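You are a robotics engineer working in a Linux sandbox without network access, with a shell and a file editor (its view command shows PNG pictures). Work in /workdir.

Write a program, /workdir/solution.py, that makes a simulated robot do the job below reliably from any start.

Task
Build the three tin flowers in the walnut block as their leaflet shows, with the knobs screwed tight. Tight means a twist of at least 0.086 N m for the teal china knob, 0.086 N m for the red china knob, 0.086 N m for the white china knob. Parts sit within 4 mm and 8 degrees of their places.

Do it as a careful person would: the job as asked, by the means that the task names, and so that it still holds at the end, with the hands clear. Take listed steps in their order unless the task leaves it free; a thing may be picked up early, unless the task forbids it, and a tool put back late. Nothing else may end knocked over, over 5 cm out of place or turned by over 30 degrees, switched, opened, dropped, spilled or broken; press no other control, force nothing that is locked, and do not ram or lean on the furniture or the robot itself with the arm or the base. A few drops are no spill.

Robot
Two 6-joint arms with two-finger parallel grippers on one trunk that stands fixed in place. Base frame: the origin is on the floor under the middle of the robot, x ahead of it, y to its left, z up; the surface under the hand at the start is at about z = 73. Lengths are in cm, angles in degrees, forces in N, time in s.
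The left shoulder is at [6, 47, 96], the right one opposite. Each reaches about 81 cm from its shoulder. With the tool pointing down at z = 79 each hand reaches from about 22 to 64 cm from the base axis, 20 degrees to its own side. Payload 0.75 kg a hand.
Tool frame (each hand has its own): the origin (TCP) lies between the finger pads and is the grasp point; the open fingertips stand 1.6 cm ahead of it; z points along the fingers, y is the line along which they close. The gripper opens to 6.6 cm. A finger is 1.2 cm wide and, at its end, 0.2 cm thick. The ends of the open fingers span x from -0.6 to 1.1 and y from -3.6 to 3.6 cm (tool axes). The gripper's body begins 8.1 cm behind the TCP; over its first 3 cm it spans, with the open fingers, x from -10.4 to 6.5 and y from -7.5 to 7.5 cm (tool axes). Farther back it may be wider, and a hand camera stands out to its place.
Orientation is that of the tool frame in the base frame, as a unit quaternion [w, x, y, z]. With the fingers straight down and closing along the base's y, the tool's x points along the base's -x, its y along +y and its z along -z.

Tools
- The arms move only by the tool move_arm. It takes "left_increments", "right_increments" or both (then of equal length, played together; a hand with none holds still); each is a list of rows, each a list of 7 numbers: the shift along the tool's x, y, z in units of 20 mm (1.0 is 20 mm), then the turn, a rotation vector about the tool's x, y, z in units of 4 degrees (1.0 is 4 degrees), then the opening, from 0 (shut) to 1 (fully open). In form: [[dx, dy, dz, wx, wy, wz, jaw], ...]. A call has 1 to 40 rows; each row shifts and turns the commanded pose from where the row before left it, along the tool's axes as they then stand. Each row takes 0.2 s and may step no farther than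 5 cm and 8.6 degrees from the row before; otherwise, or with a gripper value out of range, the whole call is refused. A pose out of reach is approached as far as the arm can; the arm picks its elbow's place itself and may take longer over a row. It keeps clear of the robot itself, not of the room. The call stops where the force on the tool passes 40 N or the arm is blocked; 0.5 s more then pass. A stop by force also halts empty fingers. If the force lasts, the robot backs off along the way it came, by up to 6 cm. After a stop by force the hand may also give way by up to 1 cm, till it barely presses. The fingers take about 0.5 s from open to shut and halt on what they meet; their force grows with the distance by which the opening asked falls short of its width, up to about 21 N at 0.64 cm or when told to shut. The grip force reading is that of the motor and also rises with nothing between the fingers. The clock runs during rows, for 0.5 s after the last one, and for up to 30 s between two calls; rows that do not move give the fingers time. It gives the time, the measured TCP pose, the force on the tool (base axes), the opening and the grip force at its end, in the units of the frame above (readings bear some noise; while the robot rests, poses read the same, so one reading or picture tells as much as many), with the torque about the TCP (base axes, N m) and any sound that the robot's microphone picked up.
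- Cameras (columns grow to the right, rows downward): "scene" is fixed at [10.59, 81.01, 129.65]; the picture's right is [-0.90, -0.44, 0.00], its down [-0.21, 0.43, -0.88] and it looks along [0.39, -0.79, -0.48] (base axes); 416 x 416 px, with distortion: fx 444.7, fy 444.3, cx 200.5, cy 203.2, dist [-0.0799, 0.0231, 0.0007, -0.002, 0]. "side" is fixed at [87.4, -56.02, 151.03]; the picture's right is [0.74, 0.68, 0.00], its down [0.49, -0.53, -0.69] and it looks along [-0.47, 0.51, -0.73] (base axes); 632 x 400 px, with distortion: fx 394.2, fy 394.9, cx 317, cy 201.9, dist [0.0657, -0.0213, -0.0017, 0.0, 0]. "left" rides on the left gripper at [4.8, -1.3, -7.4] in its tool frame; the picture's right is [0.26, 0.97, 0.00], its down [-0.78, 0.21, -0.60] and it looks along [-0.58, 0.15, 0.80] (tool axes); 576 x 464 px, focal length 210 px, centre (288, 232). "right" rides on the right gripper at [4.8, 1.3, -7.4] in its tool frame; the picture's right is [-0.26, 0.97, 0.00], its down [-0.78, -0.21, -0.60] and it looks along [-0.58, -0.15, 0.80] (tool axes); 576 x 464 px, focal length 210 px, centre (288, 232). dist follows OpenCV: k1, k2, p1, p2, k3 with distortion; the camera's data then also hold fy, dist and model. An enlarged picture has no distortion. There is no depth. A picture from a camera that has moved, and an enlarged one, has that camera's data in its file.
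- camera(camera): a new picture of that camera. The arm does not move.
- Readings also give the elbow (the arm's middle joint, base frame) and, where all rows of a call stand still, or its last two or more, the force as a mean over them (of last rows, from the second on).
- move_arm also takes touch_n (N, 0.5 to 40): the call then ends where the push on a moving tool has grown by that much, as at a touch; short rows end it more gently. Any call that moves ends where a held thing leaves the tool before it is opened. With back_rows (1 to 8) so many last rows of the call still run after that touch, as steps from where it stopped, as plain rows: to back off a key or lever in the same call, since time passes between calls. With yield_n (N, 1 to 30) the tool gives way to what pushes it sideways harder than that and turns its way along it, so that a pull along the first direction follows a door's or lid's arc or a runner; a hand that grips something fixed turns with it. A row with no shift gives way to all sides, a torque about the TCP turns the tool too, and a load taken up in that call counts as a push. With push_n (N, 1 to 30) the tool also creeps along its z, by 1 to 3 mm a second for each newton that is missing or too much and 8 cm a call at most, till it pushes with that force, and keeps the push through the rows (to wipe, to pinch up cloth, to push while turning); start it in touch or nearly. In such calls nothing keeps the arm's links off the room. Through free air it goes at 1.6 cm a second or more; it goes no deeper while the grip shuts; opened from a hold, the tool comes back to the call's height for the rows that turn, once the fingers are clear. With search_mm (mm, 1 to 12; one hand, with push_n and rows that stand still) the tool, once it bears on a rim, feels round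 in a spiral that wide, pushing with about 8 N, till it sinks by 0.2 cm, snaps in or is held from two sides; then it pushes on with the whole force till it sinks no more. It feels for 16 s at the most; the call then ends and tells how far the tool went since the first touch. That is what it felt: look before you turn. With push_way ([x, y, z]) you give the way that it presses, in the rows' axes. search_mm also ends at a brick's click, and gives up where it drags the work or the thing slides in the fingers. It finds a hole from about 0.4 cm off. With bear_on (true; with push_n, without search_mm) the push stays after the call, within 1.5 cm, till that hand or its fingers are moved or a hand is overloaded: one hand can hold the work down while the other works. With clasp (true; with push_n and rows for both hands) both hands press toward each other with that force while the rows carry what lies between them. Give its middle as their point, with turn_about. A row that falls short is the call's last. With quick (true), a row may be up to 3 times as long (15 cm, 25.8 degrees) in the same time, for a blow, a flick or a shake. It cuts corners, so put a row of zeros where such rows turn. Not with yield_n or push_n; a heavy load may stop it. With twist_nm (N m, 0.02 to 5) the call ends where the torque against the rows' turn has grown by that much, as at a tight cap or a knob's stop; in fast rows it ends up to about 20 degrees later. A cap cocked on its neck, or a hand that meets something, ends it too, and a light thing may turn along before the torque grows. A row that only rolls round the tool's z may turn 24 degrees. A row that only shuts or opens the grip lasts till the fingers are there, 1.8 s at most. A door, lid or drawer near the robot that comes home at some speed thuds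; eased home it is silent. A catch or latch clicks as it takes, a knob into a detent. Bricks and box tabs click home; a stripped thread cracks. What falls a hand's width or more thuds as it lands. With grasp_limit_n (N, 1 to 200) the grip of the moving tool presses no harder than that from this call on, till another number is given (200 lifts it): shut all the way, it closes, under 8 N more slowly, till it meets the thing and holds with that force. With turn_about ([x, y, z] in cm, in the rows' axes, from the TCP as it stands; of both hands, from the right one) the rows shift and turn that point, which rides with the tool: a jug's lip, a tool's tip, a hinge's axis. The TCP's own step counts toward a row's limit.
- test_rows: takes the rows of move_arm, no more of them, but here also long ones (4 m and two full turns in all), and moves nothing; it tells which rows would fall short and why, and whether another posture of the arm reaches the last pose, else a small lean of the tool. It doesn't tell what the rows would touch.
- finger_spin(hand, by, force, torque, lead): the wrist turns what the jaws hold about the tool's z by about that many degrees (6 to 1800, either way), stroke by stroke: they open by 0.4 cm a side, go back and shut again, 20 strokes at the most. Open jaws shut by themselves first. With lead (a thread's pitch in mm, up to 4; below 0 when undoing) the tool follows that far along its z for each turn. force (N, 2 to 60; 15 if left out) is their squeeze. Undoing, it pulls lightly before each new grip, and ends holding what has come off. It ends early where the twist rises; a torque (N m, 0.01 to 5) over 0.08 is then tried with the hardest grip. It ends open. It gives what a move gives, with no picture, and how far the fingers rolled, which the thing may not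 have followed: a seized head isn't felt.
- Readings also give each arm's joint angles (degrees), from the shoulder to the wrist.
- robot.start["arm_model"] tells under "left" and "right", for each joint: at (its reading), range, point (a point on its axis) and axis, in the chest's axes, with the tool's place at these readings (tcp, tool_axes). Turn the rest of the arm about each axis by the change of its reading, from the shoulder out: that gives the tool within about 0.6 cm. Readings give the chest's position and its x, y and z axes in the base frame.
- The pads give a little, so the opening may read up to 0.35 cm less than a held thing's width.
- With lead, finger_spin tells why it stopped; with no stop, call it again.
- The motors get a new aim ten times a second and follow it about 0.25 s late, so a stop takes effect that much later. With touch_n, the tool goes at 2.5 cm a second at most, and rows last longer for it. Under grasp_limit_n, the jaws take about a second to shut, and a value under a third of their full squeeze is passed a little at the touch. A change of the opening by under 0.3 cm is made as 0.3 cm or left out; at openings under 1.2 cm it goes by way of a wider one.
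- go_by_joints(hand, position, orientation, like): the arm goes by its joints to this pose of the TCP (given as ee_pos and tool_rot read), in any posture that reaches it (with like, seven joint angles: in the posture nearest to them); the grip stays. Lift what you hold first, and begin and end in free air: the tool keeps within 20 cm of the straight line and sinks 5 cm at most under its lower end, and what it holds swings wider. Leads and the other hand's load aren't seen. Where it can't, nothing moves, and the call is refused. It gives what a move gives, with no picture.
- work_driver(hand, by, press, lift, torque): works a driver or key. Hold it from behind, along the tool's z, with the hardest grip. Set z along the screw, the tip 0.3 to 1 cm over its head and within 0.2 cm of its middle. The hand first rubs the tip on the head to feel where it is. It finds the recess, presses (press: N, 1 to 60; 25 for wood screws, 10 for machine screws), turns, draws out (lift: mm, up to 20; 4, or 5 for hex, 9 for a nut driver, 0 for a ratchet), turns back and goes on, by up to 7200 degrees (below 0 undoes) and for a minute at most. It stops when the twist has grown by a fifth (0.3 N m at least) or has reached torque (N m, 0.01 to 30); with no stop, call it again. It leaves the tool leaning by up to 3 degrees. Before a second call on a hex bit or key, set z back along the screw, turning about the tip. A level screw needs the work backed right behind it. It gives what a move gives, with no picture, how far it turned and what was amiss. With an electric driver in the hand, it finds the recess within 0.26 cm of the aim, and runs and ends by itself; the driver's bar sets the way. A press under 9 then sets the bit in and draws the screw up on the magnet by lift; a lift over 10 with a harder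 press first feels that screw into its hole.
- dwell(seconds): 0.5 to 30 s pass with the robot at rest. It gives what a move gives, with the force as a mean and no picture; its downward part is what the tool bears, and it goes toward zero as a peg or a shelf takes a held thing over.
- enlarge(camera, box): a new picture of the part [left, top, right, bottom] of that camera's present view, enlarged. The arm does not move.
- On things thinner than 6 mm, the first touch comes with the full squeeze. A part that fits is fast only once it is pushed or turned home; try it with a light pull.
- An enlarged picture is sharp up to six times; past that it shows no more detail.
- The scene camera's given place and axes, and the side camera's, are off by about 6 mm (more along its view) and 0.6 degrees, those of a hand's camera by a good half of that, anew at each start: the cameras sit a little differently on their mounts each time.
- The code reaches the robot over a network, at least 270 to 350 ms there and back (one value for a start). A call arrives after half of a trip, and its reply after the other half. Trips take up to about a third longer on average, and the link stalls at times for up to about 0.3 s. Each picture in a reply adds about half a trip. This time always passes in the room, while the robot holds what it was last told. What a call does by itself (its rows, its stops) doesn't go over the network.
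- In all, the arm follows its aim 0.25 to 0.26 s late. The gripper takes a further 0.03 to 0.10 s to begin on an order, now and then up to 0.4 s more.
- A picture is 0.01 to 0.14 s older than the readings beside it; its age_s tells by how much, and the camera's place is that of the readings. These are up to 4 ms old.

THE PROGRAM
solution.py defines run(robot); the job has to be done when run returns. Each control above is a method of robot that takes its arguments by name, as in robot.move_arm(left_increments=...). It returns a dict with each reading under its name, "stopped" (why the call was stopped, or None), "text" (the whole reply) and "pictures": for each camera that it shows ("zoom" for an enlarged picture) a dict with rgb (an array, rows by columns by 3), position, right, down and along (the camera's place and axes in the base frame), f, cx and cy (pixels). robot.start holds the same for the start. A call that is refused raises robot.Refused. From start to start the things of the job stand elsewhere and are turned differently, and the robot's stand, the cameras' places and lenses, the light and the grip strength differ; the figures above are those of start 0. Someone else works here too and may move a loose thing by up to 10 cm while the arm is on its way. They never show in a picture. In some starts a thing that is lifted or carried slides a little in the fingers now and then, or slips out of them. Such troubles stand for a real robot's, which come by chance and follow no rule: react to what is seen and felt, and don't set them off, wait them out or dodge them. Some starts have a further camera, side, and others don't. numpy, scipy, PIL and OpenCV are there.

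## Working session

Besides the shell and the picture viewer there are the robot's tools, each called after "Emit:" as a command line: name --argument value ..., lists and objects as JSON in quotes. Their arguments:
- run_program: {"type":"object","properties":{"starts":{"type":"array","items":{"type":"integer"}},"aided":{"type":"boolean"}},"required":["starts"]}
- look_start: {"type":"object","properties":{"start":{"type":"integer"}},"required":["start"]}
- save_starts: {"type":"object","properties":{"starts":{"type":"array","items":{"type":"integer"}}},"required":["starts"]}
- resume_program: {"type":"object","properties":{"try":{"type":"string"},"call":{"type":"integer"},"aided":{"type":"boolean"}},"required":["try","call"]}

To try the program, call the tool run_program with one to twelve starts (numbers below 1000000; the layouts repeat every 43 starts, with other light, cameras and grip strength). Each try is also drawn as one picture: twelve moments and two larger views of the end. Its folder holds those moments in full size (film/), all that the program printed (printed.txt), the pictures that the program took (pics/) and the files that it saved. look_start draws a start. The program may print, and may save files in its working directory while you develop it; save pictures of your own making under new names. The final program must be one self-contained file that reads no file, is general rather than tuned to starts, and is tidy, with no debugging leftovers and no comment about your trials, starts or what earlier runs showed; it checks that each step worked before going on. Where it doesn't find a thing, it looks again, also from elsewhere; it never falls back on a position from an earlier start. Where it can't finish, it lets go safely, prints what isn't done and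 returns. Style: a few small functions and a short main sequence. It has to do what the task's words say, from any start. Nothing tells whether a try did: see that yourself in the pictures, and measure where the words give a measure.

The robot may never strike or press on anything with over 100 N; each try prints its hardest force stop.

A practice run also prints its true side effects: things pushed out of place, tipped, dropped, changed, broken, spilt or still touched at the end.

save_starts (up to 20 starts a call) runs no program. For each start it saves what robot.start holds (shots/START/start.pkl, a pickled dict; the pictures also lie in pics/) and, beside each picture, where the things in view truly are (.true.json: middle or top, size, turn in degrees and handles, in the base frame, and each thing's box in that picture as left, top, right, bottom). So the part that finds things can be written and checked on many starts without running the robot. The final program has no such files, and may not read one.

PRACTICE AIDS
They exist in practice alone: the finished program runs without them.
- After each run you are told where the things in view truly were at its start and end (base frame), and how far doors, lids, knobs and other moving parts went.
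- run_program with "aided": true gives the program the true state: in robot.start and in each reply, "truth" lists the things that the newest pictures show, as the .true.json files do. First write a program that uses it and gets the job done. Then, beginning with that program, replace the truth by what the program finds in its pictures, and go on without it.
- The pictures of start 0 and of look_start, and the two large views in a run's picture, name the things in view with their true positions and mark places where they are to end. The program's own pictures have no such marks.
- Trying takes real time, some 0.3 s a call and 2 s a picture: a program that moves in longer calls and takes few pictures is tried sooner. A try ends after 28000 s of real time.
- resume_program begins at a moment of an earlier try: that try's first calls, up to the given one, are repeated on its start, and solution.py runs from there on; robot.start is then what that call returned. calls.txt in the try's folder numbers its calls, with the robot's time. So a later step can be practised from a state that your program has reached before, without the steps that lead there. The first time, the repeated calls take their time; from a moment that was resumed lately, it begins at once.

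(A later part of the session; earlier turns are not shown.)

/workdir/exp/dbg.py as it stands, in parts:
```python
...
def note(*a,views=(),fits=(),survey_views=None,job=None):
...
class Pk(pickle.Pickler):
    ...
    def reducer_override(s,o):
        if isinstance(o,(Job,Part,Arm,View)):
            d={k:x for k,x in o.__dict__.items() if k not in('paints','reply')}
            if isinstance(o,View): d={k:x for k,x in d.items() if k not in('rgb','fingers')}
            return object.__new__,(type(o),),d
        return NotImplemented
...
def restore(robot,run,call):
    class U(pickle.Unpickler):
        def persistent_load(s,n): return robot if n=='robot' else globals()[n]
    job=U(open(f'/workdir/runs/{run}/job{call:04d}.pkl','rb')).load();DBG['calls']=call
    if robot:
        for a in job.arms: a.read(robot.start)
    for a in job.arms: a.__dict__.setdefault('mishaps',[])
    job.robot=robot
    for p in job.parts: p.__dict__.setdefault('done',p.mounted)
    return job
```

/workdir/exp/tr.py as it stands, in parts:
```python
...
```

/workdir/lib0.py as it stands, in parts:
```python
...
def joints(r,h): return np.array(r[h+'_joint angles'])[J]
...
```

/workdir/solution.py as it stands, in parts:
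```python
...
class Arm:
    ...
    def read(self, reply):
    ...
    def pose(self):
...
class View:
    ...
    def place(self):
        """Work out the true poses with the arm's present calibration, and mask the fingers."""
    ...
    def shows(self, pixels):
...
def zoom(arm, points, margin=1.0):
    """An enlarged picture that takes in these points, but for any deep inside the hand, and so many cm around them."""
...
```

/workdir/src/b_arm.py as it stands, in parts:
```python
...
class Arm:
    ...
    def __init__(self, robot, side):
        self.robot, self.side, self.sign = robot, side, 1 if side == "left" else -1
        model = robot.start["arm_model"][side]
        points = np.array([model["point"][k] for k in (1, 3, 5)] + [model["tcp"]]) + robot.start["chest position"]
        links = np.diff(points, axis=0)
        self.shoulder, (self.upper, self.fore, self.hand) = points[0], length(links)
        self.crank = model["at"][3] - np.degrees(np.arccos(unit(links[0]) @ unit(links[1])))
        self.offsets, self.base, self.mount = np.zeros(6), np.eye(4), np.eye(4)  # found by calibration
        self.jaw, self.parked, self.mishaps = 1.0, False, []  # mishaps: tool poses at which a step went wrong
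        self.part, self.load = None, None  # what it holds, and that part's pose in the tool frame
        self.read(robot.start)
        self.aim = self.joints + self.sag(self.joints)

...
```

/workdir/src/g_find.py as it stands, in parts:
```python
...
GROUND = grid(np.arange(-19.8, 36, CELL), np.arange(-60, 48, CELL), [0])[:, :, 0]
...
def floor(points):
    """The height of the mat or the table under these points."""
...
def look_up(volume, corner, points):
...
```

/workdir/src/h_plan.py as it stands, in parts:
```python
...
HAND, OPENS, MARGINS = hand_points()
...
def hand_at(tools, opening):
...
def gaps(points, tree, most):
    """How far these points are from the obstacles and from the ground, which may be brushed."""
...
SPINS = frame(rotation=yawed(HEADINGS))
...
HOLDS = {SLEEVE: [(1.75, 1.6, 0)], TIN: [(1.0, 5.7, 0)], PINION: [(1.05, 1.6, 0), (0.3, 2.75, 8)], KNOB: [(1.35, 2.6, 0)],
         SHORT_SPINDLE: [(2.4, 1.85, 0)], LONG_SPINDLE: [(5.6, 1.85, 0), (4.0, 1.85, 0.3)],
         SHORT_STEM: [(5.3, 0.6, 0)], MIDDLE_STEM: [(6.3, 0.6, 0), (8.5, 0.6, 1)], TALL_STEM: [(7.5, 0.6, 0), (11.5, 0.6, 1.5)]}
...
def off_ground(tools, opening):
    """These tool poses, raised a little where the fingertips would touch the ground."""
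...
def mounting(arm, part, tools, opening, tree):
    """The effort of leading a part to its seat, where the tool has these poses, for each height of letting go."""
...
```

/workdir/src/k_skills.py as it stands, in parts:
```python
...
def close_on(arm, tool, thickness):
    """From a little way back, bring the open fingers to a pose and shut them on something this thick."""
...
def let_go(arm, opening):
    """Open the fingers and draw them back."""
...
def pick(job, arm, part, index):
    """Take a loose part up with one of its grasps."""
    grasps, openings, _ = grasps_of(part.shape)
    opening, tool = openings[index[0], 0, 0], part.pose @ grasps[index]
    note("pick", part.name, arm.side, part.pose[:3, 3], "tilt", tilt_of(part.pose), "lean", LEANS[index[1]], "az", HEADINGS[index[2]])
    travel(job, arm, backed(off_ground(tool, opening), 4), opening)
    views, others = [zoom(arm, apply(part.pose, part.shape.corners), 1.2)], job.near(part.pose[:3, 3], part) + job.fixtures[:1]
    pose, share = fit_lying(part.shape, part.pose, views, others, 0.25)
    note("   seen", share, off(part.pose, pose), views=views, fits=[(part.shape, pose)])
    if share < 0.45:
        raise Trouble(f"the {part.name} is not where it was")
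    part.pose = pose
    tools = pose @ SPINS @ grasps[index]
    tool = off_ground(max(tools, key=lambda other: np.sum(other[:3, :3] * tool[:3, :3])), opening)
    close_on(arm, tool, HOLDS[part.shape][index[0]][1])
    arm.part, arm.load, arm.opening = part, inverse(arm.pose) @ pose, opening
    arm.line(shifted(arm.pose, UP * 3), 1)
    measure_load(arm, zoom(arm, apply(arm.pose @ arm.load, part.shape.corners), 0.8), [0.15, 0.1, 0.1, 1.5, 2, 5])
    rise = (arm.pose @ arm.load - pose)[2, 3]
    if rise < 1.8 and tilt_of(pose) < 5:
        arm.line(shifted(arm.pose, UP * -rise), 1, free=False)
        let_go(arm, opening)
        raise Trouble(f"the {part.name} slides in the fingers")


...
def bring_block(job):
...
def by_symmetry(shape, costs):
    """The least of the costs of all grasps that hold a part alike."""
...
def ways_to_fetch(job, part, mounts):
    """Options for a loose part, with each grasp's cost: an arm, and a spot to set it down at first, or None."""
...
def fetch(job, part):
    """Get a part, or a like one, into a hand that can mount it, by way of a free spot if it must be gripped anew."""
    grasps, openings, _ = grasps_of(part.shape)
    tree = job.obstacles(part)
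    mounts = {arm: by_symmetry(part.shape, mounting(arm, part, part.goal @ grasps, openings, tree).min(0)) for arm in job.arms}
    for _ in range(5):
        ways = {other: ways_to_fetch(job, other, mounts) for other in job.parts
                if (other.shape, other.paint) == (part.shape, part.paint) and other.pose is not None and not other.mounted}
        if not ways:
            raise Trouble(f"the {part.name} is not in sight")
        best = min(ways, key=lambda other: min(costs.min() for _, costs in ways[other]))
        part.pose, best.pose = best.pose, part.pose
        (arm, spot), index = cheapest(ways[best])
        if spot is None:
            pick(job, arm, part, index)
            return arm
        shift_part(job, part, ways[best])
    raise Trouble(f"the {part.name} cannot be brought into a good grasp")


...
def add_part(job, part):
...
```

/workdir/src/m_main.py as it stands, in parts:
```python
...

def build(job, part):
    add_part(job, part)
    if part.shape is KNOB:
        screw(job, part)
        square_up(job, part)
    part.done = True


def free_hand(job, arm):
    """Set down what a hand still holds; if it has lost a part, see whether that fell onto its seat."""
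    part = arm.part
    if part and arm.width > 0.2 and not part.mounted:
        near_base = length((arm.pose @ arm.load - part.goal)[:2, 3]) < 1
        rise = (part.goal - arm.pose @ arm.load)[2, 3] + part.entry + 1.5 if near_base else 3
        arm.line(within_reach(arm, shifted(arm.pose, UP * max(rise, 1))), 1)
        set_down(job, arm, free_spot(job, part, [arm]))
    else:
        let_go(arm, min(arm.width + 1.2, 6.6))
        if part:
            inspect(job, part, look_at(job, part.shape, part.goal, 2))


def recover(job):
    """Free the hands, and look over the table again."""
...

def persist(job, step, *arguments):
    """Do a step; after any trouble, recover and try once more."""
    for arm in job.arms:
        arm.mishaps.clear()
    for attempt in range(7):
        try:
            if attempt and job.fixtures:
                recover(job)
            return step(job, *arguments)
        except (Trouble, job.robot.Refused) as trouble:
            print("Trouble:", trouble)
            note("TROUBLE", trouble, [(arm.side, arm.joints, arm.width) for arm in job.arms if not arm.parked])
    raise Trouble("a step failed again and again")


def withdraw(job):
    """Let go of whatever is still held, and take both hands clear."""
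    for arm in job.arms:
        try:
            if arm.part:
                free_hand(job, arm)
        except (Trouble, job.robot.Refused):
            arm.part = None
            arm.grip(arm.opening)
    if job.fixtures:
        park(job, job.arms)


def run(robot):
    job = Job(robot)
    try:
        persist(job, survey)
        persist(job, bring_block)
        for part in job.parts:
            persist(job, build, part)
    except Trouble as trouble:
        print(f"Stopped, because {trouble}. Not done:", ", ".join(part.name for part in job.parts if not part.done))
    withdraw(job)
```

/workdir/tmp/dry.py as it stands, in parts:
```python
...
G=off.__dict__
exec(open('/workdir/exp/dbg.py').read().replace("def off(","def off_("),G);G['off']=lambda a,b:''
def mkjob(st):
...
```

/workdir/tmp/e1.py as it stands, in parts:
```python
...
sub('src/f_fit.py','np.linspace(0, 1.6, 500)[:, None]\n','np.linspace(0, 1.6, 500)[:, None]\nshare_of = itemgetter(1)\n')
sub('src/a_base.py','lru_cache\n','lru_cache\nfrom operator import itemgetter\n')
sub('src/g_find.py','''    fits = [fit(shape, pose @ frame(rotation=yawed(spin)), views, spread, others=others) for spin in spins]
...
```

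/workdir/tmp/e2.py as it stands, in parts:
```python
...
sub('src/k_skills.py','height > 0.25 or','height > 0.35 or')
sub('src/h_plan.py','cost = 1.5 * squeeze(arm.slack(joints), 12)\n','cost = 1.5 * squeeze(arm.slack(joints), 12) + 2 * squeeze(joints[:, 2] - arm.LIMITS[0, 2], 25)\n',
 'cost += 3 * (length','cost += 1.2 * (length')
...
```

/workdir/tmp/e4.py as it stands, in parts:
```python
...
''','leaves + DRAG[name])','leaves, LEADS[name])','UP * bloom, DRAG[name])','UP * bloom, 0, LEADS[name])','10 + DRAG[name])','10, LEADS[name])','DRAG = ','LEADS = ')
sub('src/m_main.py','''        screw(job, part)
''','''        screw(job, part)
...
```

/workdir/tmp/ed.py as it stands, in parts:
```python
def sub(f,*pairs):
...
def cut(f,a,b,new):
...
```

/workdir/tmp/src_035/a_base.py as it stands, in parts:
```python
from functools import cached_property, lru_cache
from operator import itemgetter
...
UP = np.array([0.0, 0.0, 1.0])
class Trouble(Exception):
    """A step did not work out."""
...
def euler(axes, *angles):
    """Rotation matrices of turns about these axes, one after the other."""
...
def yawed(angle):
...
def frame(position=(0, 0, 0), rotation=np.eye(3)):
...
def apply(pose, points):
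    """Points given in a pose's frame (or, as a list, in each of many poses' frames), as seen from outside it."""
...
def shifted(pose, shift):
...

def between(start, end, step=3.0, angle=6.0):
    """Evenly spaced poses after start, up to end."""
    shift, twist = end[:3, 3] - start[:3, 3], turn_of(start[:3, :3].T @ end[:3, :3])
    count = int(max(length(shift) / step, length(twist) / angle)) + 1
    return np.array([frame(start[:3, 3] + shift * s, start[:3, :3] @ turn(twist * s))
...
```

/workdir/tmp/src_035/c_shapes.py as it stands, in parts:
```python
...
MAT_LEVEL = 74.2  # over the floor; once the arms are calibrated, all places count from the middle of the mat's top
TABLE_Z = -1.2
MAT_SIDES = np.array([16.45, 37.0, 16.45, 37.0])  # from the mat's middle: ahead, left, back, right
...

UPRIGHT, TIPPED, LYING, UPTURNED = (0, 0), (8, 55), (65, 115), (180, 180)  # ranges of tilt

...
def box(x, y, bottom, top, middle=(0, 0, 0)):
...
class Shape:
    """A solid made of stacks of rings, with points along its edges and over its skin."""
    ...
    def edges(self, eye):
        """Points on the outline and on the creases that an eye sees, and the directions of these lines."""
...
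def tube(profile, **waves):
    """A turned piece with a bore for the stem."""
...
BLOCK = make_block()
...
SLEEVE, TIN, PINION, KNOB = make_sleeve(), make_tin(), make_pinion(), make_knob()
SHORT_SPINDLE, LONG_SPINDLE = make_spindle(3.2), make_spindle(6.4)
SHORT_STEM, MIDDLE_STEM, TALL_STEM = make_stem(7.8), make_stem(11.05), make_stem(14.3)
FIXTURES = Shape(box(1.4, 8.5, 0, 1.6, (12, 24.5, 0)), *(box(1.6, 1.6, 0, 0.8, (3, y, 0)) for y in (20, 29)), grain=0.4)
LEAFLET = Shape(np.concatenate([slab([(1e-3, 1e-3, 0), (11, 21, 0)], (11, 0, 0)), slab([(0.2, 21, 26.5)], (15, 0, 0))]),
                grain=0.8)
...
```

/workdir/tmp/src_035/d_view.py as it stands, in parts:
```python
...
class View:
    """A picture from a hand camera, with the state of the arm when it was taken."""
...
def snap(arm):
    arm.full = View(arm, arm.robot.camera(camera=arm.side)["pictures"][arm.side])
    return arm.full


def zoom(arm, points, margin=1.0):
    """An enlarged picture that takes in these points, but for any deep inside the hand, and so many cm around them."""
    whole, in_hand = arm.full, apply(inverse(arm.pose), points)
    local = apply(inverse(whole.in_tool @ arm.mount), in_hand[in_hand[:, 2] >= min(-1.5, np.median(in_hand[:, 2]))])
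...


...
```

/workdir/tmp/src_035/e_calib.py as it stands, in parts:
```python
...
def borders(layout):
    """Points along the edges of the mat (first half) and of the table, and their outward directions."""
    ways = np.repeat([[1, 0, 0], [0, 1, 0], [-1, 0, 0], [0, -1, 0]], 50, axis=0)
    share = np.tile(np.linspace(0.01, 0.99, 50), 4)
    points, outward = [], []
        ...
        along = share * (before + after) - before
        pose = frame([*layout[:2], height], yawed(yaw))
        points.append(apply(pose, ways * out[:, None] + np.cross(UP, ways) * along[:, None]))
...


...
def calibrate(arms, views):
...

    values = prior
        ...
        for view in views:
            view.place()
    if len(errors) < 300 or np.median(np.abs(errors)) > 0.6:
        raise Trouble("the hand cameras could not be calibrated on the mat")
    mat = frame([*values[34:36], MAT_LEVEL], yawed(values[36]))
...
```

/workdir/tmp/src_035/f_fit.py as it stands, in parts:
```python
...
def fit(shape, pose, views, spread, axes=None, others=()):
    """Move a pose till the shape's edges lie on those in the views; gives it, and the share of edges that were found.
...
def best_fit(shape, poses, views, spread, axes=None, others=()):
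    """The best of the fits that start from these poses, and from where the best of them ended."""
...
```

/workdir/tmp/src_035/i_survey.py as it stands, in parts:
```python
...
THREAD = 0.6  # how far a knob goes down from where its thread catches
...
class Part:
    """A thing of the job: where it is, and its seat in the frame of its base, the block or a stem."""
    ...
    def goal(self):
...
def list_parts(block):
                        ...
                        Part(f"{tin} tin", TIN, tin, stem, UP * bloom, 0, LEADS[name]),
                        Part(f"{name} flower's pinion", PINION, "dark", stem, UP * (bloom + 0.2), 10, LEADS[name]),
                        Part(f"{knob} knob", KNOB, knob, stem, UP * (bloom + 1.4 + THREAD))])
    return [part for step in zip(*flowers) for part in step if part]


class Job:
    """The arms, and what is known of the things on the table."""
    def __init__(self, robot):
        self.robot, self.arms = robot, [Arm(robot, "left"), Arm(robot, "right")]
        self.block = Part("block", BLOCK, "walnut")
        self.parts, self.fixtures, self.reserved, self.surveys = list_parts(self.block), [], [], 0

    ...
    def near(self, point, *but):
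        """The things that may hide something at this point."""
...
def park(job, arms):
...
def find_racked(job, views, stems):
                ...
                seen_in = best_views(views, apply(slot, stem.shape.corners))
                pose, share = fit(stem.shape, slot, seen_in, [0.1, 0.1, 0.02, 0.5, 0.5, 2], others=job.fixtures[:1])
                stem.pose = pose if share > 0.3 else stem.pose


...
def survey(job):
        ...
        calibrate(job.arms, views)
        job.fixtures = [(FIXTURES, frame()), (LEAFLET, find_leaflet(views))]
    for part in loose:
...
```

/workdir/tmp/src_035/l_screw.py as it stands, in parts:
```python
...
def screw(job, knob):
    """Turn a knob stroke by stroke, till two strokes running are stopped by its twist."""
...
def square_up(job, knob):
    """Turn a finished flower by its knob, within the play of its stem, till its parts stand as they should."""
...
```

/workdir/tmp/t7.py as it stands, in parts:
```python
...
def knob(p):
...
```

```bash
cd /workdir/tmp; cat tr2.py; python3 tr2.py $(ls ../runs | grep -E '^03[45]') 2>&1 | cut -c1-220; grep -h "turned \|squared" ../runs/035_start{107,110,86,95}/log.txt | cut -c1-100
```

```text
from tr import *
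import re
for run in sys.argv[1:]:
    L=open(f'/workdir/runs/{run}/log.txt').read();TT=truths(run);out=[]
    for fl,kn in(('S','white'),('M','teal'),('T','red')):
        a=re.search(r'\[(\d+)\] stroke %s knob (\w+)'%kn,L);b=re.search(r'\[(\d+)\] == checkpoint %s'%kn,L)
        if not(a and b): continue
        st={};B=None;snap={}
        for n,T in TT:
            B=next((t for t in T if 'block' in t['name']),B)
            if B is None: continue
            st.update(stack(T,B))
            if n<=int(a[1])+4: snap[0]=dict(st)
            if n<=int(b[1]): snap[1]=dict(st)
        snap[2]=st
        out.append(fl+a[2][0]+' '+' > '.join('/'.join(f'{snap[i].get(fl+k,99):.0f}' for k in('ste','sle','tin','pin')) for i in(0,2)))
    print(run,' | '.join(out))
034_start105 
034_start106 
034_start109 
034_start112 
034_start87 
034_start88 
034_start89 
034_start91 
034_start93 
034_start96 
035_start100 Sr 0/15/14/-15 > -2/3/3/3 | Ml 0/6/6/8 > -2/1/-1/1 | Tr 0/8/5/7 > -3/4/1/2
035_start104 Sr 0/14/14/-15 > -2/0/-1/-2 | Ml 0/5/5/6 > 0/4/3/2 | Tr 0/7/6/7 > 1/2/1/1
035_start107 Sr 0/15/-15/-13 > 3/0/-1/-2 | Ml 0/5/5/7 > 0/-3/-4/-2 | Tr 0/7/6/7 > 0/-5/5/4
035_start108 Sr 0/15/-15/-15 > -1/2/-1/-1 | Ml 1/5/5/5 > 4/-1/-1/-3 | Tr 0/6/6/7 > 2/0/-2/1
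035_start110 Sr 0/13/13/14 > -3/4/4/5 | Ml -1/5/4/5 > -4/1/-1/0 | Tr 0/9/1/2 > 0/4/-5/-6
035_start155 Sr 0/15/14/12 > -1/4/4/7 | Ml 0/6/6/7 > 2/3/2/3 | Tr 0/5/8/8 > 1/-3/0/0
035_start86 Sr 1/14/14/-15 > -1/0/-2/-2 | Ml 0/6/6/7 > -2/-1/-2/-1 | Tr 0/6/6/6 > 4/3/-6/-6
035_start90 Sr -1/14/-15/14 > 1/-1/-2/-2 | Ml 0/6/7/8 > -2/2/2/3 | Tr -1/6/5/8 > 1/-1/-3/2
035_start92 Sr 0/14/14/-15 > 3/0/0/1 | Ml 0/6/5/6 > 2/3/0/5 | Tr 0/6/6/8 > 0/-2/-3/-1
035_start94 Sr 0/13/13/14 > 0/-3/-3/-2 | Ml 0/5/4/5 > 0/1/-2/0 | Tr 0/5/5/6 > 0/-3/-4/-5
035_start95 Sr 0/16/-14/-14 > -3/4/4/4 | Ml 0/6/8/10 > -2/0/2/2 | Tr 0/7/6/8 > -1/0/-2/-2
035_start98 Sr 0/15/-14/-14 > -1/1/0/0 | Ml 0/6/7/9 > 1/3/3/4 | Tr 0/7/7/7 > 3/3/2/2
[841]    turned short flower's leaf sleeve 0.71 -2.76  #100 #101
[843]    turned brass tin 0.90 -5.12  #102
[852]    squared -4.73 None 
[858]    turned short flower's leaf sleeve 0.73 0.69  #104 #105
[860]    turned brass tin 0.91 -1.51  #106
[942]    turned middle flower's leaf sleeve 0.72 -3.13  #114 #115
[944]    turned copper tin 0.86 -4.00  #116
[1017]    turned tall flower's leaf sleeve 0.74 -4.40  #124 #125
[1019]    turned silver tin 0.87 5.32  #126
[1030]    squared 0.55 None 
[1036]    turned tall flower's leaf sleeve 0.74 -5.05  #128 #129
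[1038]    turned silver tin 0.88 5.00  #130
[815]    turned short flower's leaf sleeve 0.76 5.43  #101 #102
[817]    turned brass tin 0.89 5.60  #103
[824]    squared 6.62 stopped in row 7 (right hand): the torque grew by the amount asked; the comman
[830]    turned short flower's leaf sleeve 0.76 7.13  #105 #106
[832]    turned brass tin 0.90 7.07  #107
[840]    squared 8.52 stopped in row 8 (right hand): the torque grew by the amount asked; the comman
[846]    turned short flower's leaf sleeve 0.76 3.67  #109 #110
[848]    turned brass tin 0.91 4.34  #111
[913]    turned middle flower's leaf sleeve 0.78 6.56  #119 #120
[915]    turned copper tin 0.89 4.66  #121
[926]    squared 6.74 None 
[932]    turned middle flower's leaf sleeve 0.77 1.12  #123 #124
[934]    turned copper tin 0.89 -0.32  #125
[998]    turned tall flower's leaf sleeve 0.74 5.51  #133 #134
[1000]    turned silver tin 0.88 -3.15  #135
[1011]    squared 1.42 None 
[1017]    turned tall flower's leaf sleeve 0.76 3.85  #137 #138
[1019]    turned silver tin 0.88 -4.90  #139
[807]    turned short flower's leaf sleeve 0.72 0.04  #103 #104
[809]    turned brass tin 0.91 -2.13  #105
[880]    turned middle flower's leaf sleeve 0.72 -1.34  #113 #114
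[882]    turned copper tin 0.90 -2.52  #115
[953]    turned tall flower's leaf sleeve 0.77 -0.85  #123 #124
[955]    turned silver tin 0.88 -8.89  #125
[963]    squared -5.84 stopped in row 9 (right hand): the torque grew by the amount asked; the comma
[969]    turned tall flower's leaf sleeve 0.75 1.76  #127 #128
[971]    turned silver tin 0.88 -6.29  #129
[978]    squared -2.72 stopped in row 8 (right hand): the torque grew by the amount asked; the comma
[984]    turned tall flower's leaf sleeve 0.77 2.04  #131 #132
[986]    turned silver tin 0.89 -6.11  #133
[798]    turned short flower's leaf sleeve 0.69 4.88  #96 #97
[800]    turned brass tin 0.88 4.29  #98
[807]    squared 5.50 stopped in row 7 (right hand): the torque grew by the amount asked; the comman
[813]    turned short flower's leaf sleeve 0.71 3.96  #100 #101
[815]    turned brass tin 0.89 3.04  #102
[883]    turned middle flower's leaf sleeve 0.75 4.22  #110 #111
[885]    turned copper tin 0.89 5.38  #112
[894]    squared 5.76 None 
[900]    turned middle flower's leaf sleeve 0.74 -0.57  #114 #115
[902]    turned copper tin 0.89 1.02  #116
[978]    turned tall flower's leaf sleeve 0.73 -1.29  #124 #125
[980]    turned silver tin 0.84 -3.02  #126
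```

```bash
cd /workdir; for r in runs/0{2[6-9],3[0-5]}_start*; do [ -f $r/log.txt ] && grep -h TROUBLE $r/log.txt | sed 's/((.*//' | cut -c1-70 | tr '\n' '|' | sed "s#^#${r#runs/} L$(( ${r##*start} % 43 )) #; s/TROUBLE //g; s/\$/\n/"; done
```

```text
027_start0 L0 [390] the middle flower's spindle is not on its seat |[541] the middle flower's spindle is not in sight |[665] the middle flower's spindle is not in sight |[808] the middle flower's spindle is not in sight |[958] the middle flower's spindle is not in sight |
027_start10 L10 [177] stopped in row 10 (right hand): the held thing left the |[324] the fingertips missed the block's holes |[471] stopped in row 10 (right hand): the held thing left the |[618] the fingertips missed the block's holes |[761] stopped in row 9 (right hand): the held thing left the t|
027_start12 L12 [351] the tall flower's leaf sleeve does not go on |
027_start14 L14 [491] stopped in row 5 (right hand): the held thing left the t|
027_start19 L19 [207] the fingertips missed the block's holes |[685] stopped in row 1 (right hand): the force on the tool pas|[958] the hand does not get to its place |[1073] the middle stem is not where it should be |[1230] the teal knob does not go on |[1365] the hand does not get to its place |[1496] the teal knob is not on its seat |
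027_start2 L2 [141] the short flower's leaf sleeve is not where it was |[630] stopped in row 4 (right hand): the force on the tool pas|
027_start20 L20 [630] the white knob is not screwed down |
027_start4 L4 [549] no arm gets there without touching something |
027_start6 L6 [202] the hand does not get to its place |[635] stopped in row 1 (right hand): the force on the tool pas|[748] the tall flower's pinion is not where it should be |[856] the white knob is not where it was |
027_start7 L7 [192] stopped in row 8 (right hand): the held thing left the t|[343] the fingertips missed the block's holes |[498] stopped in row 7 (right hand): the held thing left the t|[649] the fingertips missed the block's holes |[802] stopped in row 9 (right hand): the held thing left the t|
027_start8 L8 [557] the white knob is not where it was |
030_start43 L0 [394] the fingers did not close on the part as they should |
030_start44 L1 [542] the white knob does not go on |
030_start48 L5 [140] the tall flower's pinion is not where it was |[390] the short stem does not go on |
030_start50 L7 [301] the middle stem does not go on |[447] the middle stem is not in sight |[593] the middle stem is not in sight |[739] the middle stem is not in sight |[886] the middle stem is not in sight |
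030_start53 L10 [178] the block is not where it should be |[334] the block is not where it should be |[593] the middle flower's leaf sleeve is not where it was |
030_start60 L17 [482] the fingers did not close on the part as they should |
030_start62 L19 [294] the tall stem is not on its seat |[434] the tall stem is not in sight () |[573] the tall stem is not in sight () |[711] the tall stem is not in sight () |[848] the tall stem is not in sight () |
030_start65 L22 [436] the silver tin is not where it was |[610] the fingers did not close on the part as they should |
030_start66 L23 [171] the silver tin is not where it was |[338] the block is not where it should be |[498] the block is not where it should be |[656] the block is not where it should be |[811] the block is not where it should be |
030_start69 L26 [325] the block does not get to its place |[600] stopped in row 5 (left hand): the held thing left the to|[744] the middle stem is not in sight () |[881] the middle stem is not in sight () |[1017] the middle stem is not in sight () |[1153] the middle stem is not in sight () |
034_start109 L23 [162] the tall flower's leaf sleeve is not where it was |
034_start112 L26 [191] stopped in row 3 (left hand): the force on the tool pass|[194] stopped in row 3 (left hand): the force on the tool pass|[197] stopped in row 3 (left hand): the force on the tool pass|
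034_start89 L3 [169] the teal knob is not where it was |
035_start104 L18 [161] the silver tin is not where it was |
035_start107 L21 [528] the fingers did not close on the part as they should |
035_start110 L24 [161] the short flower's pinion is not where it was |
035_start155 L26 [180] no arm gets there without touching something |[327] the block is not where it should be |[826] the white knob is not where it was |[960] no arm gets there without touching something |[1090] the white knob is not where it was |[1218] the white knob does not lie in the hand as it should |
035_start86 L0 [548] the fingers did not close on the part as they should |
035_start95 L9 [430] the brass tin is not where it was |
```

```bash
cd /workdir/tmp; python3 - <<'E'
from ed import *
sub('src/h_plan.py','(bloom + 0.2), 10,','(bloom + 0.2), 9,')
cut('src/m_main.py','def build(','def free_hand','''def build(job, part):
    """Mount a part, and screw it tight if it is a knob. While the block is bare, it is first brought within reach."""
    if not any(other.mounted for other in job.parts):
        bring_block(job)
    add_part(job, part)
    if part.shape is KNOB:
        screw(job, part)
        square_up(job, part)
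    part.done = True


''')
cut('src/m_main.py','def persist(',None,'''def persist(job, step, *arguments):
    """Do a step; after any trouble, recover and try once more."""
    for arm in job.arms:
        arm.mishaps.clear()
    for attempt in range(7):
        try:
            if attempt and job.fixtures:
                recover(job)
            return step(job, *arguments)
        except job.troubles as trouble:
            print("Trouble:", trouble)
            note("TROUBLE", trouble, [(arm.side, arm.joints, arm.width) for arm in job.arms if not arm.parked])
    raise Trouble("a step failed again and again")


def withdraw(job):
    """Set down whatever is still held, or else let go of it, and take both hands clear."""
    for arm in job.arms:
        with suppress(*job.troubles):
            if arm.part:
                free_hand(job, arm)
        with suppress(*job.troubles):
            if arm.part:
                let_go(arm, arm.opening)
    for arm in job.arms * 3:
        with suppress(*job.troubles):
            park(job, [arm])


def run(robot):
    job = Job(robot)
    try:
        persist(job, survey)
        persist(job, bring_block)
        for part in job.parts:
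            persist(job, build, part)
    except Trouble as trouble:
        print(f"Stopped, because {trouble}. Not done:", ", ".join(part.name for part in job.parts if not part.done))
    withdraw(job)
''')
sub('src/h_plan.py','''        self.block = Part("block", BLOCK, "walnut")
''','''        self.troubles = Trouble, robot.Refused, ValueError  # the last: too little was seen to compute with
        self.block = Part("block", BLOCK, "walnut")
''')
sub('src/a_base.py','from functools','from contextlib import suppress\nfrom functools')
sub('src/b_arm.py','''        self.part, self.load = None, None  # what it holds, and that part's pose in the tool frame
''','''        self.part, self.load, self.opening = None, None, 6.6  # what it holds, its pose in the hand, the opening to let go
        self.cast, self.whole = None, None  # the mat's colour in its camera, and that camera's last whole picture
''')
sub('src/d_view.py','''    arm.full = View(arm, arm.robot.camera(camera=arm.side)["pictures"][arm.side])
    return arm.full''','''    arm.whole = View(arm, arm.robot.camera(camera=arm.side)["pictures"][arm.side])
    return arm.whole''','whole, in_hand = arm.full,','whole, in_hand = arm.whole,')
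sub('exp/dbg.py',"if k not in('paints','reply')}","if k not in('paints','reply','troubles')}","    job.robot=robot\n","    job.robot=robot;job.troubles=(Trouble,robot.Refused,ValueError) if robot else (Trouble,)\n")
E
cd ..; grep -n "\.full" src/*.py exp/dbg.py; awk 'length>125{print FILENAME": "FNR": "length}' src/*.py | wc -l; awk 'length>120 && !/note\(/{print FILENAME": "FNR": "length}' src/*.py
```

```text
src/c_shapes.py:52:    chosen, distances = [], np.full(len(points), np.inf)
src/c_shapes.py:122:    rings = [np.c_[(outline - [2, 0]) * size + [2, 0], np.full(7, side)]
src/d_view.py:89:    arm.full = View(arm, arm.robot.camera(camera=arm.side)["pictures"][arm.side])
src/d_view.py:90:    return arm.full
src/d_view.py:95:    whole, in_hand = arm.full, apply(inverse(arm.pose), points)
src/f_fit.py:33:            np.full(len(points), 0.02 + 0.7 * pixel))
src/g_find.py:26:    total, weight = np.zeros(points.shape[:-1]), np.full(points.shape[:-1], 2.0)
src/g_find.py:107:        steps = size * np.r_[0.7, 0.7, np.full(3, 70 / shape.radius)]
18
src/c_shapes.py: 125: 136
src/c_shapes.py: 129: 127
src/c_shapes.py: 136: 131
src/c_shapes.py: 142: 126
src/c_shapes.py: 149: 141
src/e_calib.py: 10: 124
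src/e_calib.py: 46: 122
src/f_fit.py: 10: 121
src/g_find.py: 49: 123
src/g_find.py: 99: 122
src/g_find.py: 134: 128
src/h_plan.py: 28: 126
src/h_plan.py: 32: 128
src/h_plan.py: 104: 122
src/h_plan.py: 106: 128
src/h_plan.py: 117: 122
src/i_survey.py: 11: 124
src/i_survey.py: 40: 128
src/i_survey.py: 41: 121
src/k_skills.py: 27: 127
src/k_skills.py: 96: 127
src/k_skills.py: 281: 127
src/k_skills.py: 284: 123
src/k_skills.py: 298: 121
src/k_skills.py: 330: 127
src/k_skills.py: 405: 121Traceback (most recent call last):
  File "<stdin>", line 2, in <module>
  File "/workdir/tmp/ed.py", line 4, in sub
    assert s.count(a)==1,(f,a,s.count(a))
           ^^^^^^^^^^^^^
AssertionError: ('/workdir/src/h_plan.py', '(bloom + 0.2), 10,', 0)
```

```bash
cd /workdir/tmp; python3 - <<'E'
from ed import *
sub('src/i_survey.py','(bloom + 0.2), 10,','(bloom + 0.2), 9,')
cut('src/m_main.py','def build(','def free_hand','''def build(job, part):
    """Mount a part, and screw it tight if it is a knob. A bare block that was moved meanwhile is brought back first."""
    if not any(other.mounted for other in job.parts):
        bring_block(job)
    add_part(job, part)
    if part.shape is KNOB:
        screw(job, part)
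        square_up(job, part)
    part.done = True


''')
cut('src/m_main.py','def persist(',None,'''def persist(job, step, *arguments):
    """Do a step; after any trouble, recover and try once more."""
    for arm in job.arms:
        arm.mishaps.clear()
    for attempt in range(7):
        try:
            if attempt and job.fixtures:
                recover(job)
            return step(job, *arguments)
        except job.troubles as trouble:
            print("Trouble:", trouble)
            note("TROUBLE", trouble, [(arm.side, arm.joints, arm.width) for arm in job.arms if not arm.parked])
    raise Trouble("a step failed again and again")


def withdraw(job):
    """Set down whatever is still held, or else let go of it, and take both hands clear."""
    for arm in job.arms:
        with suppress(*job.troubles):
            if arm.part:
                free_hand(job, arm)
        with suppress(*job.troubles):
            if arm.part:
                let_go(arm, arm.opening)
    for arm in job.arms * 3:
        with suppress(*job.troubles):
            park(job, [arm])


def run(robot):
    job = Job(robot)
    try:
        persist(job, survey)
        persist(job, bring_block)
        for part in job.parts:
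            persist(job, build, part)
    except Trouble as trouble:
        print(f"Stopped, because {trouble}. Not done:", ", ".join(part.name for part in job.parts if not part.done))
    withdraw(job)
''')
sub('src/i_survey.py','''        self.block = Part("block", BLOCK, "walnut")
''','''        self.troubles = Trouble, robot.Refused, ValueError  # the last: too little was seen to compute with
        self.block = Part("block", BLOCK, "walnut")
''')
sub('src/a_base.py','from functools','from contextlib import suppress\nfrom functools')
sub('src/b_arm.py','''        self.part, self.load = None, None  # what it holds, and that part's pose in the tool frame
''','''        self.part, self.load = None, None  # what it holds, and that part's pose in the tool frame
        self.opening = 6.6  # how far the jaws open to let go of that part
        self.cast, self.whole = None, None  # the mat's colour in its camera, and that camera's last whole picture
''')
sub('src/d_view.py','''    arm.full = View(arm, arm.robot.camera(camera=arm.side)["pictures"][arm.side])
    return arm.full''','''    arm.whole = View(arm, arm.robot.camera(camera=arm.side)["pictures"][arm.side])
    return arm.whole''','whole, in_hand = arm.full,','whole, in_hand = arm.whole,')
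sub('exp/dbg.py',"if k not in('paints','reply')}","if k not in('paints','reply','troubles')}","    job.robot=robot\n","    job.robot=robot;job.troubles=(Trouble,robot.Refused,ValueError) if robot else (Trouble,)\n")
E
cd ..; awk 'length>120 && !/note\(/{print FILENAME":"FNR": "$0}' src/*.py
```

```text
src/c_shapes.py:125:     return Shape(tube([(0.8, 0), (0.8, 2.13), (0.72, 2.2)]), leaf, leaf * [-1, -1, 1], rests=(UPRIGHT, TIPPED, LYING, UPTURNED), fold=2)
src/c_shapes.py:129:     beads = [(0.895 - 0.055 * np.cos(z * 2 * np.pi / 1.6), z) for z in np.linspace(0.4, height - 0.4, round(height / 0.4) - 1)]
src/c_shapes.py:136:     return Shape(tube(profile, angles=angles, waves=1 - np.abs(np.cos(np.radians(angles * 6)))), rests=(UPRIGHT, TIPPED, UPTURNED))
src/c_shapes.py:142:     return Shape(tube(profile, angles=angles, waves=np.tile([1, 0, 0, 1], 12)), rests=(UPRIGHT, TIPPED, (115, 150), UPTURNED))
src/c_shapes.py:149:     return Shape(lathe(profile, angles, np.sin(np.radians(angles * 5)) ** 2), crease=0.55, rests=(UPRIGHT, TIPPED, LYING, UPTURNED), fold=10)
src/e_calib.py:10:     for sides, height, yaw in ((MAT_SIDES, MAT_LEVEL, layout[2]), (layout[4:], MAT_LEVEL + TABLE_Z, layout[2] + layout[3])):
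src/e_calib.py:46:     """Fit each arm's joint offsets, base and camera mount, and the mat's place, to the pictures; gives the mat's pose."""
src/f_fit.py:10:     """A shape's edge points, their cross directions, and how far along these, and how clearly, the picture has edges."""
src/g_find.py:49:         inner, outer = (look_up(hidden, GROUND[0, 0], spots + points @ rotation.T).mean(1) for points in (inside, outside))
src/g_find.py:99:     trials = np.c_[chance.choice(spots[:, :2], count), chance.uniform([0, tilts[0], 0], [360, tilts[1], 360], (count, 3))]
src/g_find.py:134:     starts = frame(middle + UP * (floor(middle) + 1.27), euler("ZY", np.arange(0, 360, 30), [[55], [90]])) @ frame(-KNOB.middle)
src/h_plan.py:28:     """The least gap that hand and forearm leave to the obstacles and to the robot's deck, at each of these joint readings."""
src/h_plan.py:32:     return np.min([(gaps(hand_at(tools, opening), tree, most) - MARGINS).min(-1), gaps(forearm, tree, 8).min(0) - 4.5, deck], 0)
src/h_plan.py:104: HOLDS = {SLEEVE: [(1.75, 1.6, 0)], TIN: [(1.0, 5.7, 0)], PINION: [(1.05, 1.6, 0), (0.3, 2.75, 8)], KNOB: [(1.35, 2.6, 0)],
src/h_plan.py:106:          SHORT_STEM: [(5.3, 0.6, 0)], MIDDLE_STEM: [(6.3, 0.6, 0), (8.5, 0.6, 1)], TALL_STEM: [(7.5, 0.6, 0), (11.5, 0.6, 1.5)]}
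src/h_plan.py:117:     """Tool poses in a part's frame by hold, lean and heading; the openings for them, and how unwillingly each is used."""
src/i_survey.py:11: LEADS = {"short": 14, "middle": 5.5, "tall": 6}  # how far screwing turns the parts under a knob; they are set so much ahead
src/i_survey.py:40:         stem, bloom = Part(f"{name} stem", stem_shape, "brass", block, (hole, 0, 1.6)), 5.4 + (spindle.height if spindle else 0)
src/i_survey.py:41:         flowers.append([stem, Part(f"{name} flower's leaf sleeve", SLEEVE, "green", stem, UP * 3.2, leaves, LEADS[name]),
src/k_skills.py:27:         starts, spread, others = [base.pose, base.goal], [slack, slack, 0.01, 0.2, 0.2, 0.01], job.near(base.goal[:3, 3], base)
src/k_skills.py:96:     views, others = [zoom(arm, apply(part.pose, part.shape.corners), 1.2)], job.near(part.pose[:3, 3], part) + job.fixtures[:1]
src/k_skills.py:281:     mounts = {arm: by_symmetry(part.shape, mounting(arm, part, part.goal @ grasps, openings, tree).min(0)) for arm in job.arms}
src/k_skills.py:284:                 if (other.shape, other.paint) == (part.shape, part.paint) and other.pose is not None and not other.mounted}
src/k_skills.py:298:     """Of the turns at which the held part sits right, the handiest: its seat so turned, and the height of letting go."""
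src/k_skills.py:330:     stayed, risen = (fit(TIN, shifted(tin.pose, UP * z), views, [0.15, 0.15, 0.15, 2, 2, 4], others=others) for z in (0, rise))
src/k_skills.py:405:         pose = max(part.pose @ SPINS, key=lambda spun: np.trace((spun @ grasps[index])[:3, :3].T @ tools[index][:3, :3]))
```

```bash
cd /workdir/tmp; python3 - <<'E'
from ed import *
sub('src/c_shapes.py',
'''    return Shape(tube([(0.8, 0), (0.8, 2.13), (0.72, 2.2)]), leaf, leaf * [-1, -1, 1], rests=(UPRIGHT, TIPPED, LYING, UPTURNED), fold=2)''',
'''    return Shape(tube([(0.8, 0), (0.8, 2.13), (0.72, 2.2)]), leaf, leaf * [-1, -1, 1], rests=ANY_WAY, fold=2)''',
'''    beads = [(0.895 - 0.055 * np.cos(z * 2 * np.pi / 1.6), z) for z in np.linspace(0.4, height - 0.4, round(height / 0.4) - 1)]''',
'''    levels = np.linspace(0.4, height - 0.4, round(height / 0.4) - 1)
    beads = [(0.895 - 0.055 * np.cos(z * 2 * np.pi / 1.6), z) for z in levels]''',
'''    return Shape(tube(profile, angles=angles, waves=1 - np.abs(np.cos(np.radians(angles * 6)))), rests=(UPRIGHT, TIPPED, UPTURNED))''',
'''    petals = 1 - np.abs(np.cos(np.radians(angles * 6)))
    return Shape(tube(profile, angles=angles, waves=petals), rests=(UPRIGHT, TIPPED, UPTURNED))''',
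'''    return Shape(tube(profile, angles=angles, waves=np.tile([1, 0, 0, 1], 12)), rests=(UPRIGHT, TIPPED, (115, 150), UPTURNED))''',
'''    teeth = np.tile([1, 0, 0, 1], 12)
    return Shape(tube(profile, angles=angles, waves=teeth), rests=(UPRIGHT, TIPPED, (115, 150), UPTURNED))''',
'''crease=0.55, rests=(UPRIGHT, TIPPED, LYING, UPTURNED), fold=10)''','''crease=0.55, rests=ANY_WAY, fold=10)''',
'''UPRIGHT, TIPPED, LYING, UPTURNED = (0, 0), (8, 55), (65, 115), (180, 180)  # ranges of tilt''',
'''ANY_WAY = UPRIGHT, TIPPED, LYING, UPTURNED = (0, 0), (8, 55), (65, 115), (180, 180)  # ranges of tilt''',
'''FIXTURES = Shape(box(1.4, 8.5, 0, 1.6, (12, 24.5, 0)), *(box(1.6, 1.6, 0, 0.8, (3, y, 0)) for y in (20, 29)), grain=0.4)''',
'''RACK = Shape(box(1.4, 8.5, 0, 1.6, (12, 24.5, 0)), *(box(1.6, 1.6, 0, 0.8, (3, y, 0)) for y in (20, 29)), grain=0.4)''')
sub('src/e_calib.py',
'''    for sides, height, yaw in ((MAT_SIDES, MAT_LEVEL, layout[2]), (layout[4:], MAT_LEVEL + TABLE_Z, layout[2] + layout[3])):''',
'''    for sides, z, yaw in ((MAT_SIDES, 0, layout[2]), (layout[4:], TABLE_Z, layout[2] + layout[3])):''',
'''frame([*layout[:2], height], yawed(yaw))''','''frame([*layout[:2], MAT_LEVEL + z], yawed(yaw))''',
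'''    """Points along the edges of the mat (first half) and of the table, and their outward directions."""''',
'''    """Points along the edges of the mat (first half) and of the table, and their outward directions.

    A layout holds the mat's x, y and turn, the table's turn against it, and the table's sides."""''',
'''    """Fit each arm's joint offsets, base and camera mount, and the mat's place, to the pictures; gives the mat's pose."""''',
'''    """Fit each arm's joint offsets, base and camera mount, and the mat's place, to the pictures."""''',
'''        view.place()
    return mat
''','''        view.place()
''')
sub('src/f_fit.py','''    """A shape's edge points, their cross directions, and how far along these, and how clearly, the picture has edges."""''',
'''    """A shape's edge points and cross directions; how far along these, how clearly and how finely edges are seen."""''')
sub('src/g_find.py','''        inner, outer = (look_up(hidden, GROUND[0, 0], spots + points @ rotation.T).mean(1) for points in (inside, outside))''',
'''        inner, outer = (look_up(hidden, GROUND[0, 0], spots + rim @ rotation.T).mean(1) for rim in (inside, outside))''',
'''    trials = np.c_[chance.choice(spots[:, :2], count), chance.uniform([0, tilts[0], 0], [360, tilts[1], 360], (count, 3))]''',
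'''    trials = np.c_[chance.choice(spots[:, :2], count),
                   chance.uniform([0, tilts[0], 0], [360, tilts[1], 360], (count, 3))]''',
'''    starts = frame(middle + UP * (floor(middle) + 1.27), euler("ZY", np.arange(0, 360, 30), [[55], [90]])) @ frame(-KNOB.middle)
    return best_fit(KNOB, starts.reshape(-1, 4, 4), views,''',
'''    ways = euler("ZY", np.arange(0, 360, 30), [[55], [90]]).reshape(-1, 3, 3)
    starts = frame(middle + UP * (floor(middle) + 1.27), ways) @ frame(-KNOB.middle)
    return best_fit(KNOB, starts, views,''')
sub('src/h_plan.py','''    """The least gap that hand and forearm leave to the obstacles and to the robot's deck, at each of these joint readings."""''',
'''    """The least gap that hand and forearm leave to the obstacles and the robot's deck, at each of these joints."""''',
'''    return np.min([(gaps(hand_at(tools, opening), tree, most) - MARGINS).min(-1), gaps(forearm, tree, 8).min(0) - 4.5, deck], 0)''',
'''    hand = (gaps(hand_at(tools, opening), tree, most) - MARGINS).min(-1)
    return np.min([hand, gaps(forearm, tree, 8).min(0) - 4.5, deck], 0)''',
'''    """Tool poses in a part's frame by hold, lean and heading; the openings for them, and how unwillingly each is used."""''',
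'''    """Tool poses in a part's frame by hold, lean and heading; the openings for them, and what each costs."""''')
cut('src/h_plan.py','HOLDS = ','ROUND = ','''HOLDS = {SLEEVE: [(1.75, 1.6, 0)], TIN: [(1.0, 5.7, 0)], PINION: [(1.05, 1.6, 0), (0.3, 2.75, 8)],
         KNOB: [(1.35, 2.6, 0)], SHORT_SPINDLE: [(2.4, 1.85, 0)], LONG_SPINDLE: [(5.6, 1.85, 0), (4.0, 1.85, 0.3)],
         SHORT_STEM: [(5.3, 0.6, 0)], MIDDLE_STEM: [(6.3, 0.6, 0), (8.5, 0.6, 1)],
         TALL_STEM: [(7.5, 0.6, 0), (11.5, 0.6, 1.5)]}
''')
sub('src/i_survey.py','''LEADS = {"short": 14, "middle": 5.5, "tall": 6}  # how far screwing turns the parts under a knob; they are set so much ahead''',
'''# A knob's many strokes drag the parts under it round a little, so they are set this far ahead of their places.
LEADS = {"short": 14, "middle": 5.5, "tall": 6}''',
'''[(FIXTURES, frame()), (LEAFLET''','''[(RACK, frame()), (LEAFLET''',
'''others=job.fixtures[:1])''','''others=[(RACK, frame())])''')
cut('src/i_survey.py','        stem, bloom = Part','    return [part for step','''        stem, lead = Part(f"{name} stem", stem_shape, "brass", block, (hole, 0, 1.6)), LEADS[name]
        bloom = 5.4 + (spindle.height if spindle else 0)
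        flowers.append([stem, Part(f"{name} flower's leaf sleeve", SLEEVE, "green", stem, UP * 3.2, leaves, lead),
                        spindle and Part(f"{name} flower's spindle", spindle, "green", stem, UP * 5.4),
                        Part(f"{tin} tin", TIN, tin, stem, UP * bloom, 0, lead),
                        Part(f"{name} flower's pinion", PINION, "dark", stem, UP * (bloom + 0.2), 9, lead),
                        Part(f"{knob} knob", KNOB, knob, stem, UP * (bloom + 1.4 + THREAD))])
''')
sub('src/k_skills.py','''        starts, spread, others = [base.pose, base.goal], [slack, slack, 0.01, 0.2, 0.2, 0.01], job.near(base.goal[:3, 3], base)''',
'''        starts, spread = [base.pose, base.goal], [slack, slack, 0.01, 0.2, 0.2, 0.01]
        others = job.near(base.goal[:3, 3], base)''',
'''    views, others = [zoom(arm, apply(part.pose, part.shape.corners), 1.2)], job.near(part.pose[:3, 3], part) + job.fixtures[:1]
''','''    views = [zoom(arm, apply(part.pose, part.shape.corners), 1.2)]
    others = job.near(part.pose[:3, 3], part) + [(RACK, frame())]
''',
'''    mounts = {arm: by_symmetry(part.shape, mounting(arm, part, part.goal @ grasps, openings, tree).min(0)) for arm in job.arms}
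''','''    mounts = {arm: by_symmetry(part.shape, mounting(arm, part, part.goal @ grasps, openings, tree).min(0))
              for arm in job.arms}
    alike = [other for other in job.parts if (other.shape, other.paint) == (part.shape, part.paint)]
''',
'''        ways = {other: ways_to_fetch(job, other, mounts) for other in job.parts
                if (other.shape, other.paint) == (part.shape, part.paint) and other.pose is not None and not other.mounted}''',
'''        ways = {other: ways_to_fetch(job, other, mounts) for other in alike
                if other.pose is not None and not other.mounted}''',
'''    """Of the turns at which the held part sits right, the handiest: its seat so turned, and the height of letting go."""''',
'''    """The handiest turn at which the held part sits right: its seat so turned, and the height of letting go."""''',
'''    stayed, risen = (fit(TIN, shifted(tin.pose, UP * z), views, [0.15, 0.15, 0.15, 2, 2, 4], others=others) for z in (0, rise))''',
'''    stayed, risen = (fit(TIN, shifted(tin.pose, UP * z), views, [0.15, 0.15, 0.15, 2, 2, 4], others=others)
                     for z in (0, rise))''',
'''        pose = max(part.pose @ SPINS, key=lambda spun: np.trace((spun @ grasps[index])[:3, :3].T @ tools[index][:3, :3]))
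        close_on(arm, pose @ grasps[index], HOLDS''','''        close_on(arm, most_like(part.pose @ SPINS @ grasps[index], tools[index]), HOLDS''',
'''    tools = pose @ SPINS @ grasps[index]
    tool = off_ground(max(tools, key=lambda other: np.sum(other[:3, :3] * tool[:3, :3])), opening)
''','''    tool = off_ground(most_like(pose @ SPINS @ grasps[index], tool), opening)
''')
sub('src/a_base.py','''def between(''','''def most_like(poses, model):
    """Of these poses, the one that is turned most like a model."""
    return max(poses, key=lambda pose: np.sum(pose[:3, :3] * model[:3, :3]))


def between(''')
E
cd ..; grep -n FIXTURES src/*.py; awk 'length>120 && !/note\(/{print FILENAME":"FNR": "$0}' src/*.py
cat > final.py <<'E'
"""dev: build the final solution.py from src/, without the note() statements."""
import ast,glob,builtins,collections
DOC='''"""Builds the three tin flowers in the walnut block, as their leaflet shows.

The hand cameras are calibrated on the edges of mat and table, and each thing is found by fitting its shape to the
pictures. The block is slid to where the hands can work straight over it. Stems, leaf sleeves, spindles, tins, pinions
and knobs are then mounted in the leaflet's order, and each knob is turned till its twist stops the wrist. Every step
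is checked by sight or by touch; after any trouble the hands are freed, and the whole table is looked over again.
"""
'''
text=''.join(open(f).read() for f in sorted(glob.glob('src/[a-y]_*.py')))
drop=set()
for n in ast.walk(ast.parse(text)):
    if isinstance(n,ast.Expr) and isinstance(n.value,ast.Call) and getattr(n.value.func,'id','')=='note':
        drop|=set(range(n.lineno,n.end_lineno+1))
text=DOC+''.join(l for i,l in enumerate(text.splitlines(True),1) if i not in drop)
open('solution.py','w').write(text)
tree=ast.parse(text)
# unused locals, unused or unknown globals
loads=collections.Counter(n.id for n in ast.walk(tree) if isinstance(n,ast.Name) and isinstance(n.ctx,ast.Load))
attrs={n.attr for n in ast.walk(tree) if isinstance(n,ast.Attribute) and isinstance(n.ctx,ast.Load)}
G={};exec(compile(text,'solution','exec'),G)
print('unused globals',[k for k in G if not loads[k] and not k.startswith('__')])
print('unused attrs',{n.attr for n in ast.walk(tree) if isinstance(n,ast.Attribute) and isinstance(n.ctx,ast.Store)}-attrs,
      [f.name for c in tree.body if isinstance(c,ast.ClassDef) for f in c.body if isinstance(f,ast.FunctionDef) and f.name not in attrs and f.name!='__init__'])
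for f in ast.walk(tree):
    if isinstance(f,ast.FunctionDef):
        st={n.id for n in ast.walk(f) if isinstance(n,ast.Name) and isinstance(n.ctx,ast.Store)}|{a.arg for n in ast.walk(f) if isinstance(n,ast.arguments) for a in n.args+[x for x in(n.vararg,n.kwarg) if x]}
        ld={n.id for n in ast.walk(f) if isinstance(n,ast.Name) and isinstance(n.ctx,ast.Load)}
        if st-ld-{'_','self'}: print('unused in',f.name,st-ld-{'_'})
        sh=(st&set(G))
        if sh: print('shadows in',f.name,sh)
for f in [x for n in tree.body for x in([n] if isinstance(n,ast.FunctionDef) else n.body if isinstance(n,ast.ClassDef) else []) if isinstance(x,ast.FunctionDef)]:
    st={n.id for n in ast.walk(f) if isinstance(n,ast.Name) and isinstance(n.ctx,ast.Store)}|{a.arg for n in ast.walk(f) if isinstance(n,ast.arguments) for a in n.args+n.kwonlyargs+[x for x in(n.vararg,n.kwarg) if x]}|{n.name for n in ast.walk(f) if isinstance(n,(ast.FunctionDef,ast.ExceptHandler))}
    un={n.id for n in ast.walk(f) if isinstance(n,ast.Name)}-st-set(G)-set(dir(builtins))
    if un: print('UNKNOWN in',f.name,un)
print(len(text.splitlines()),'lines; longest',max(map(len,text.splitlines())))
E
python3 final.py
```

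```text
unused globals ['run']
unused attrs set() []
shadows in zoom {'pick', 'box'}
shadows in sample {'grid'}
shadows in match_borders {'peak'}
shadows in misfit_map {'misfit'}
shadows in guess {'misfit'}
unused in find_racked {'job'}
unused in turned_by {'share'}
1844 lines; longest 120
```

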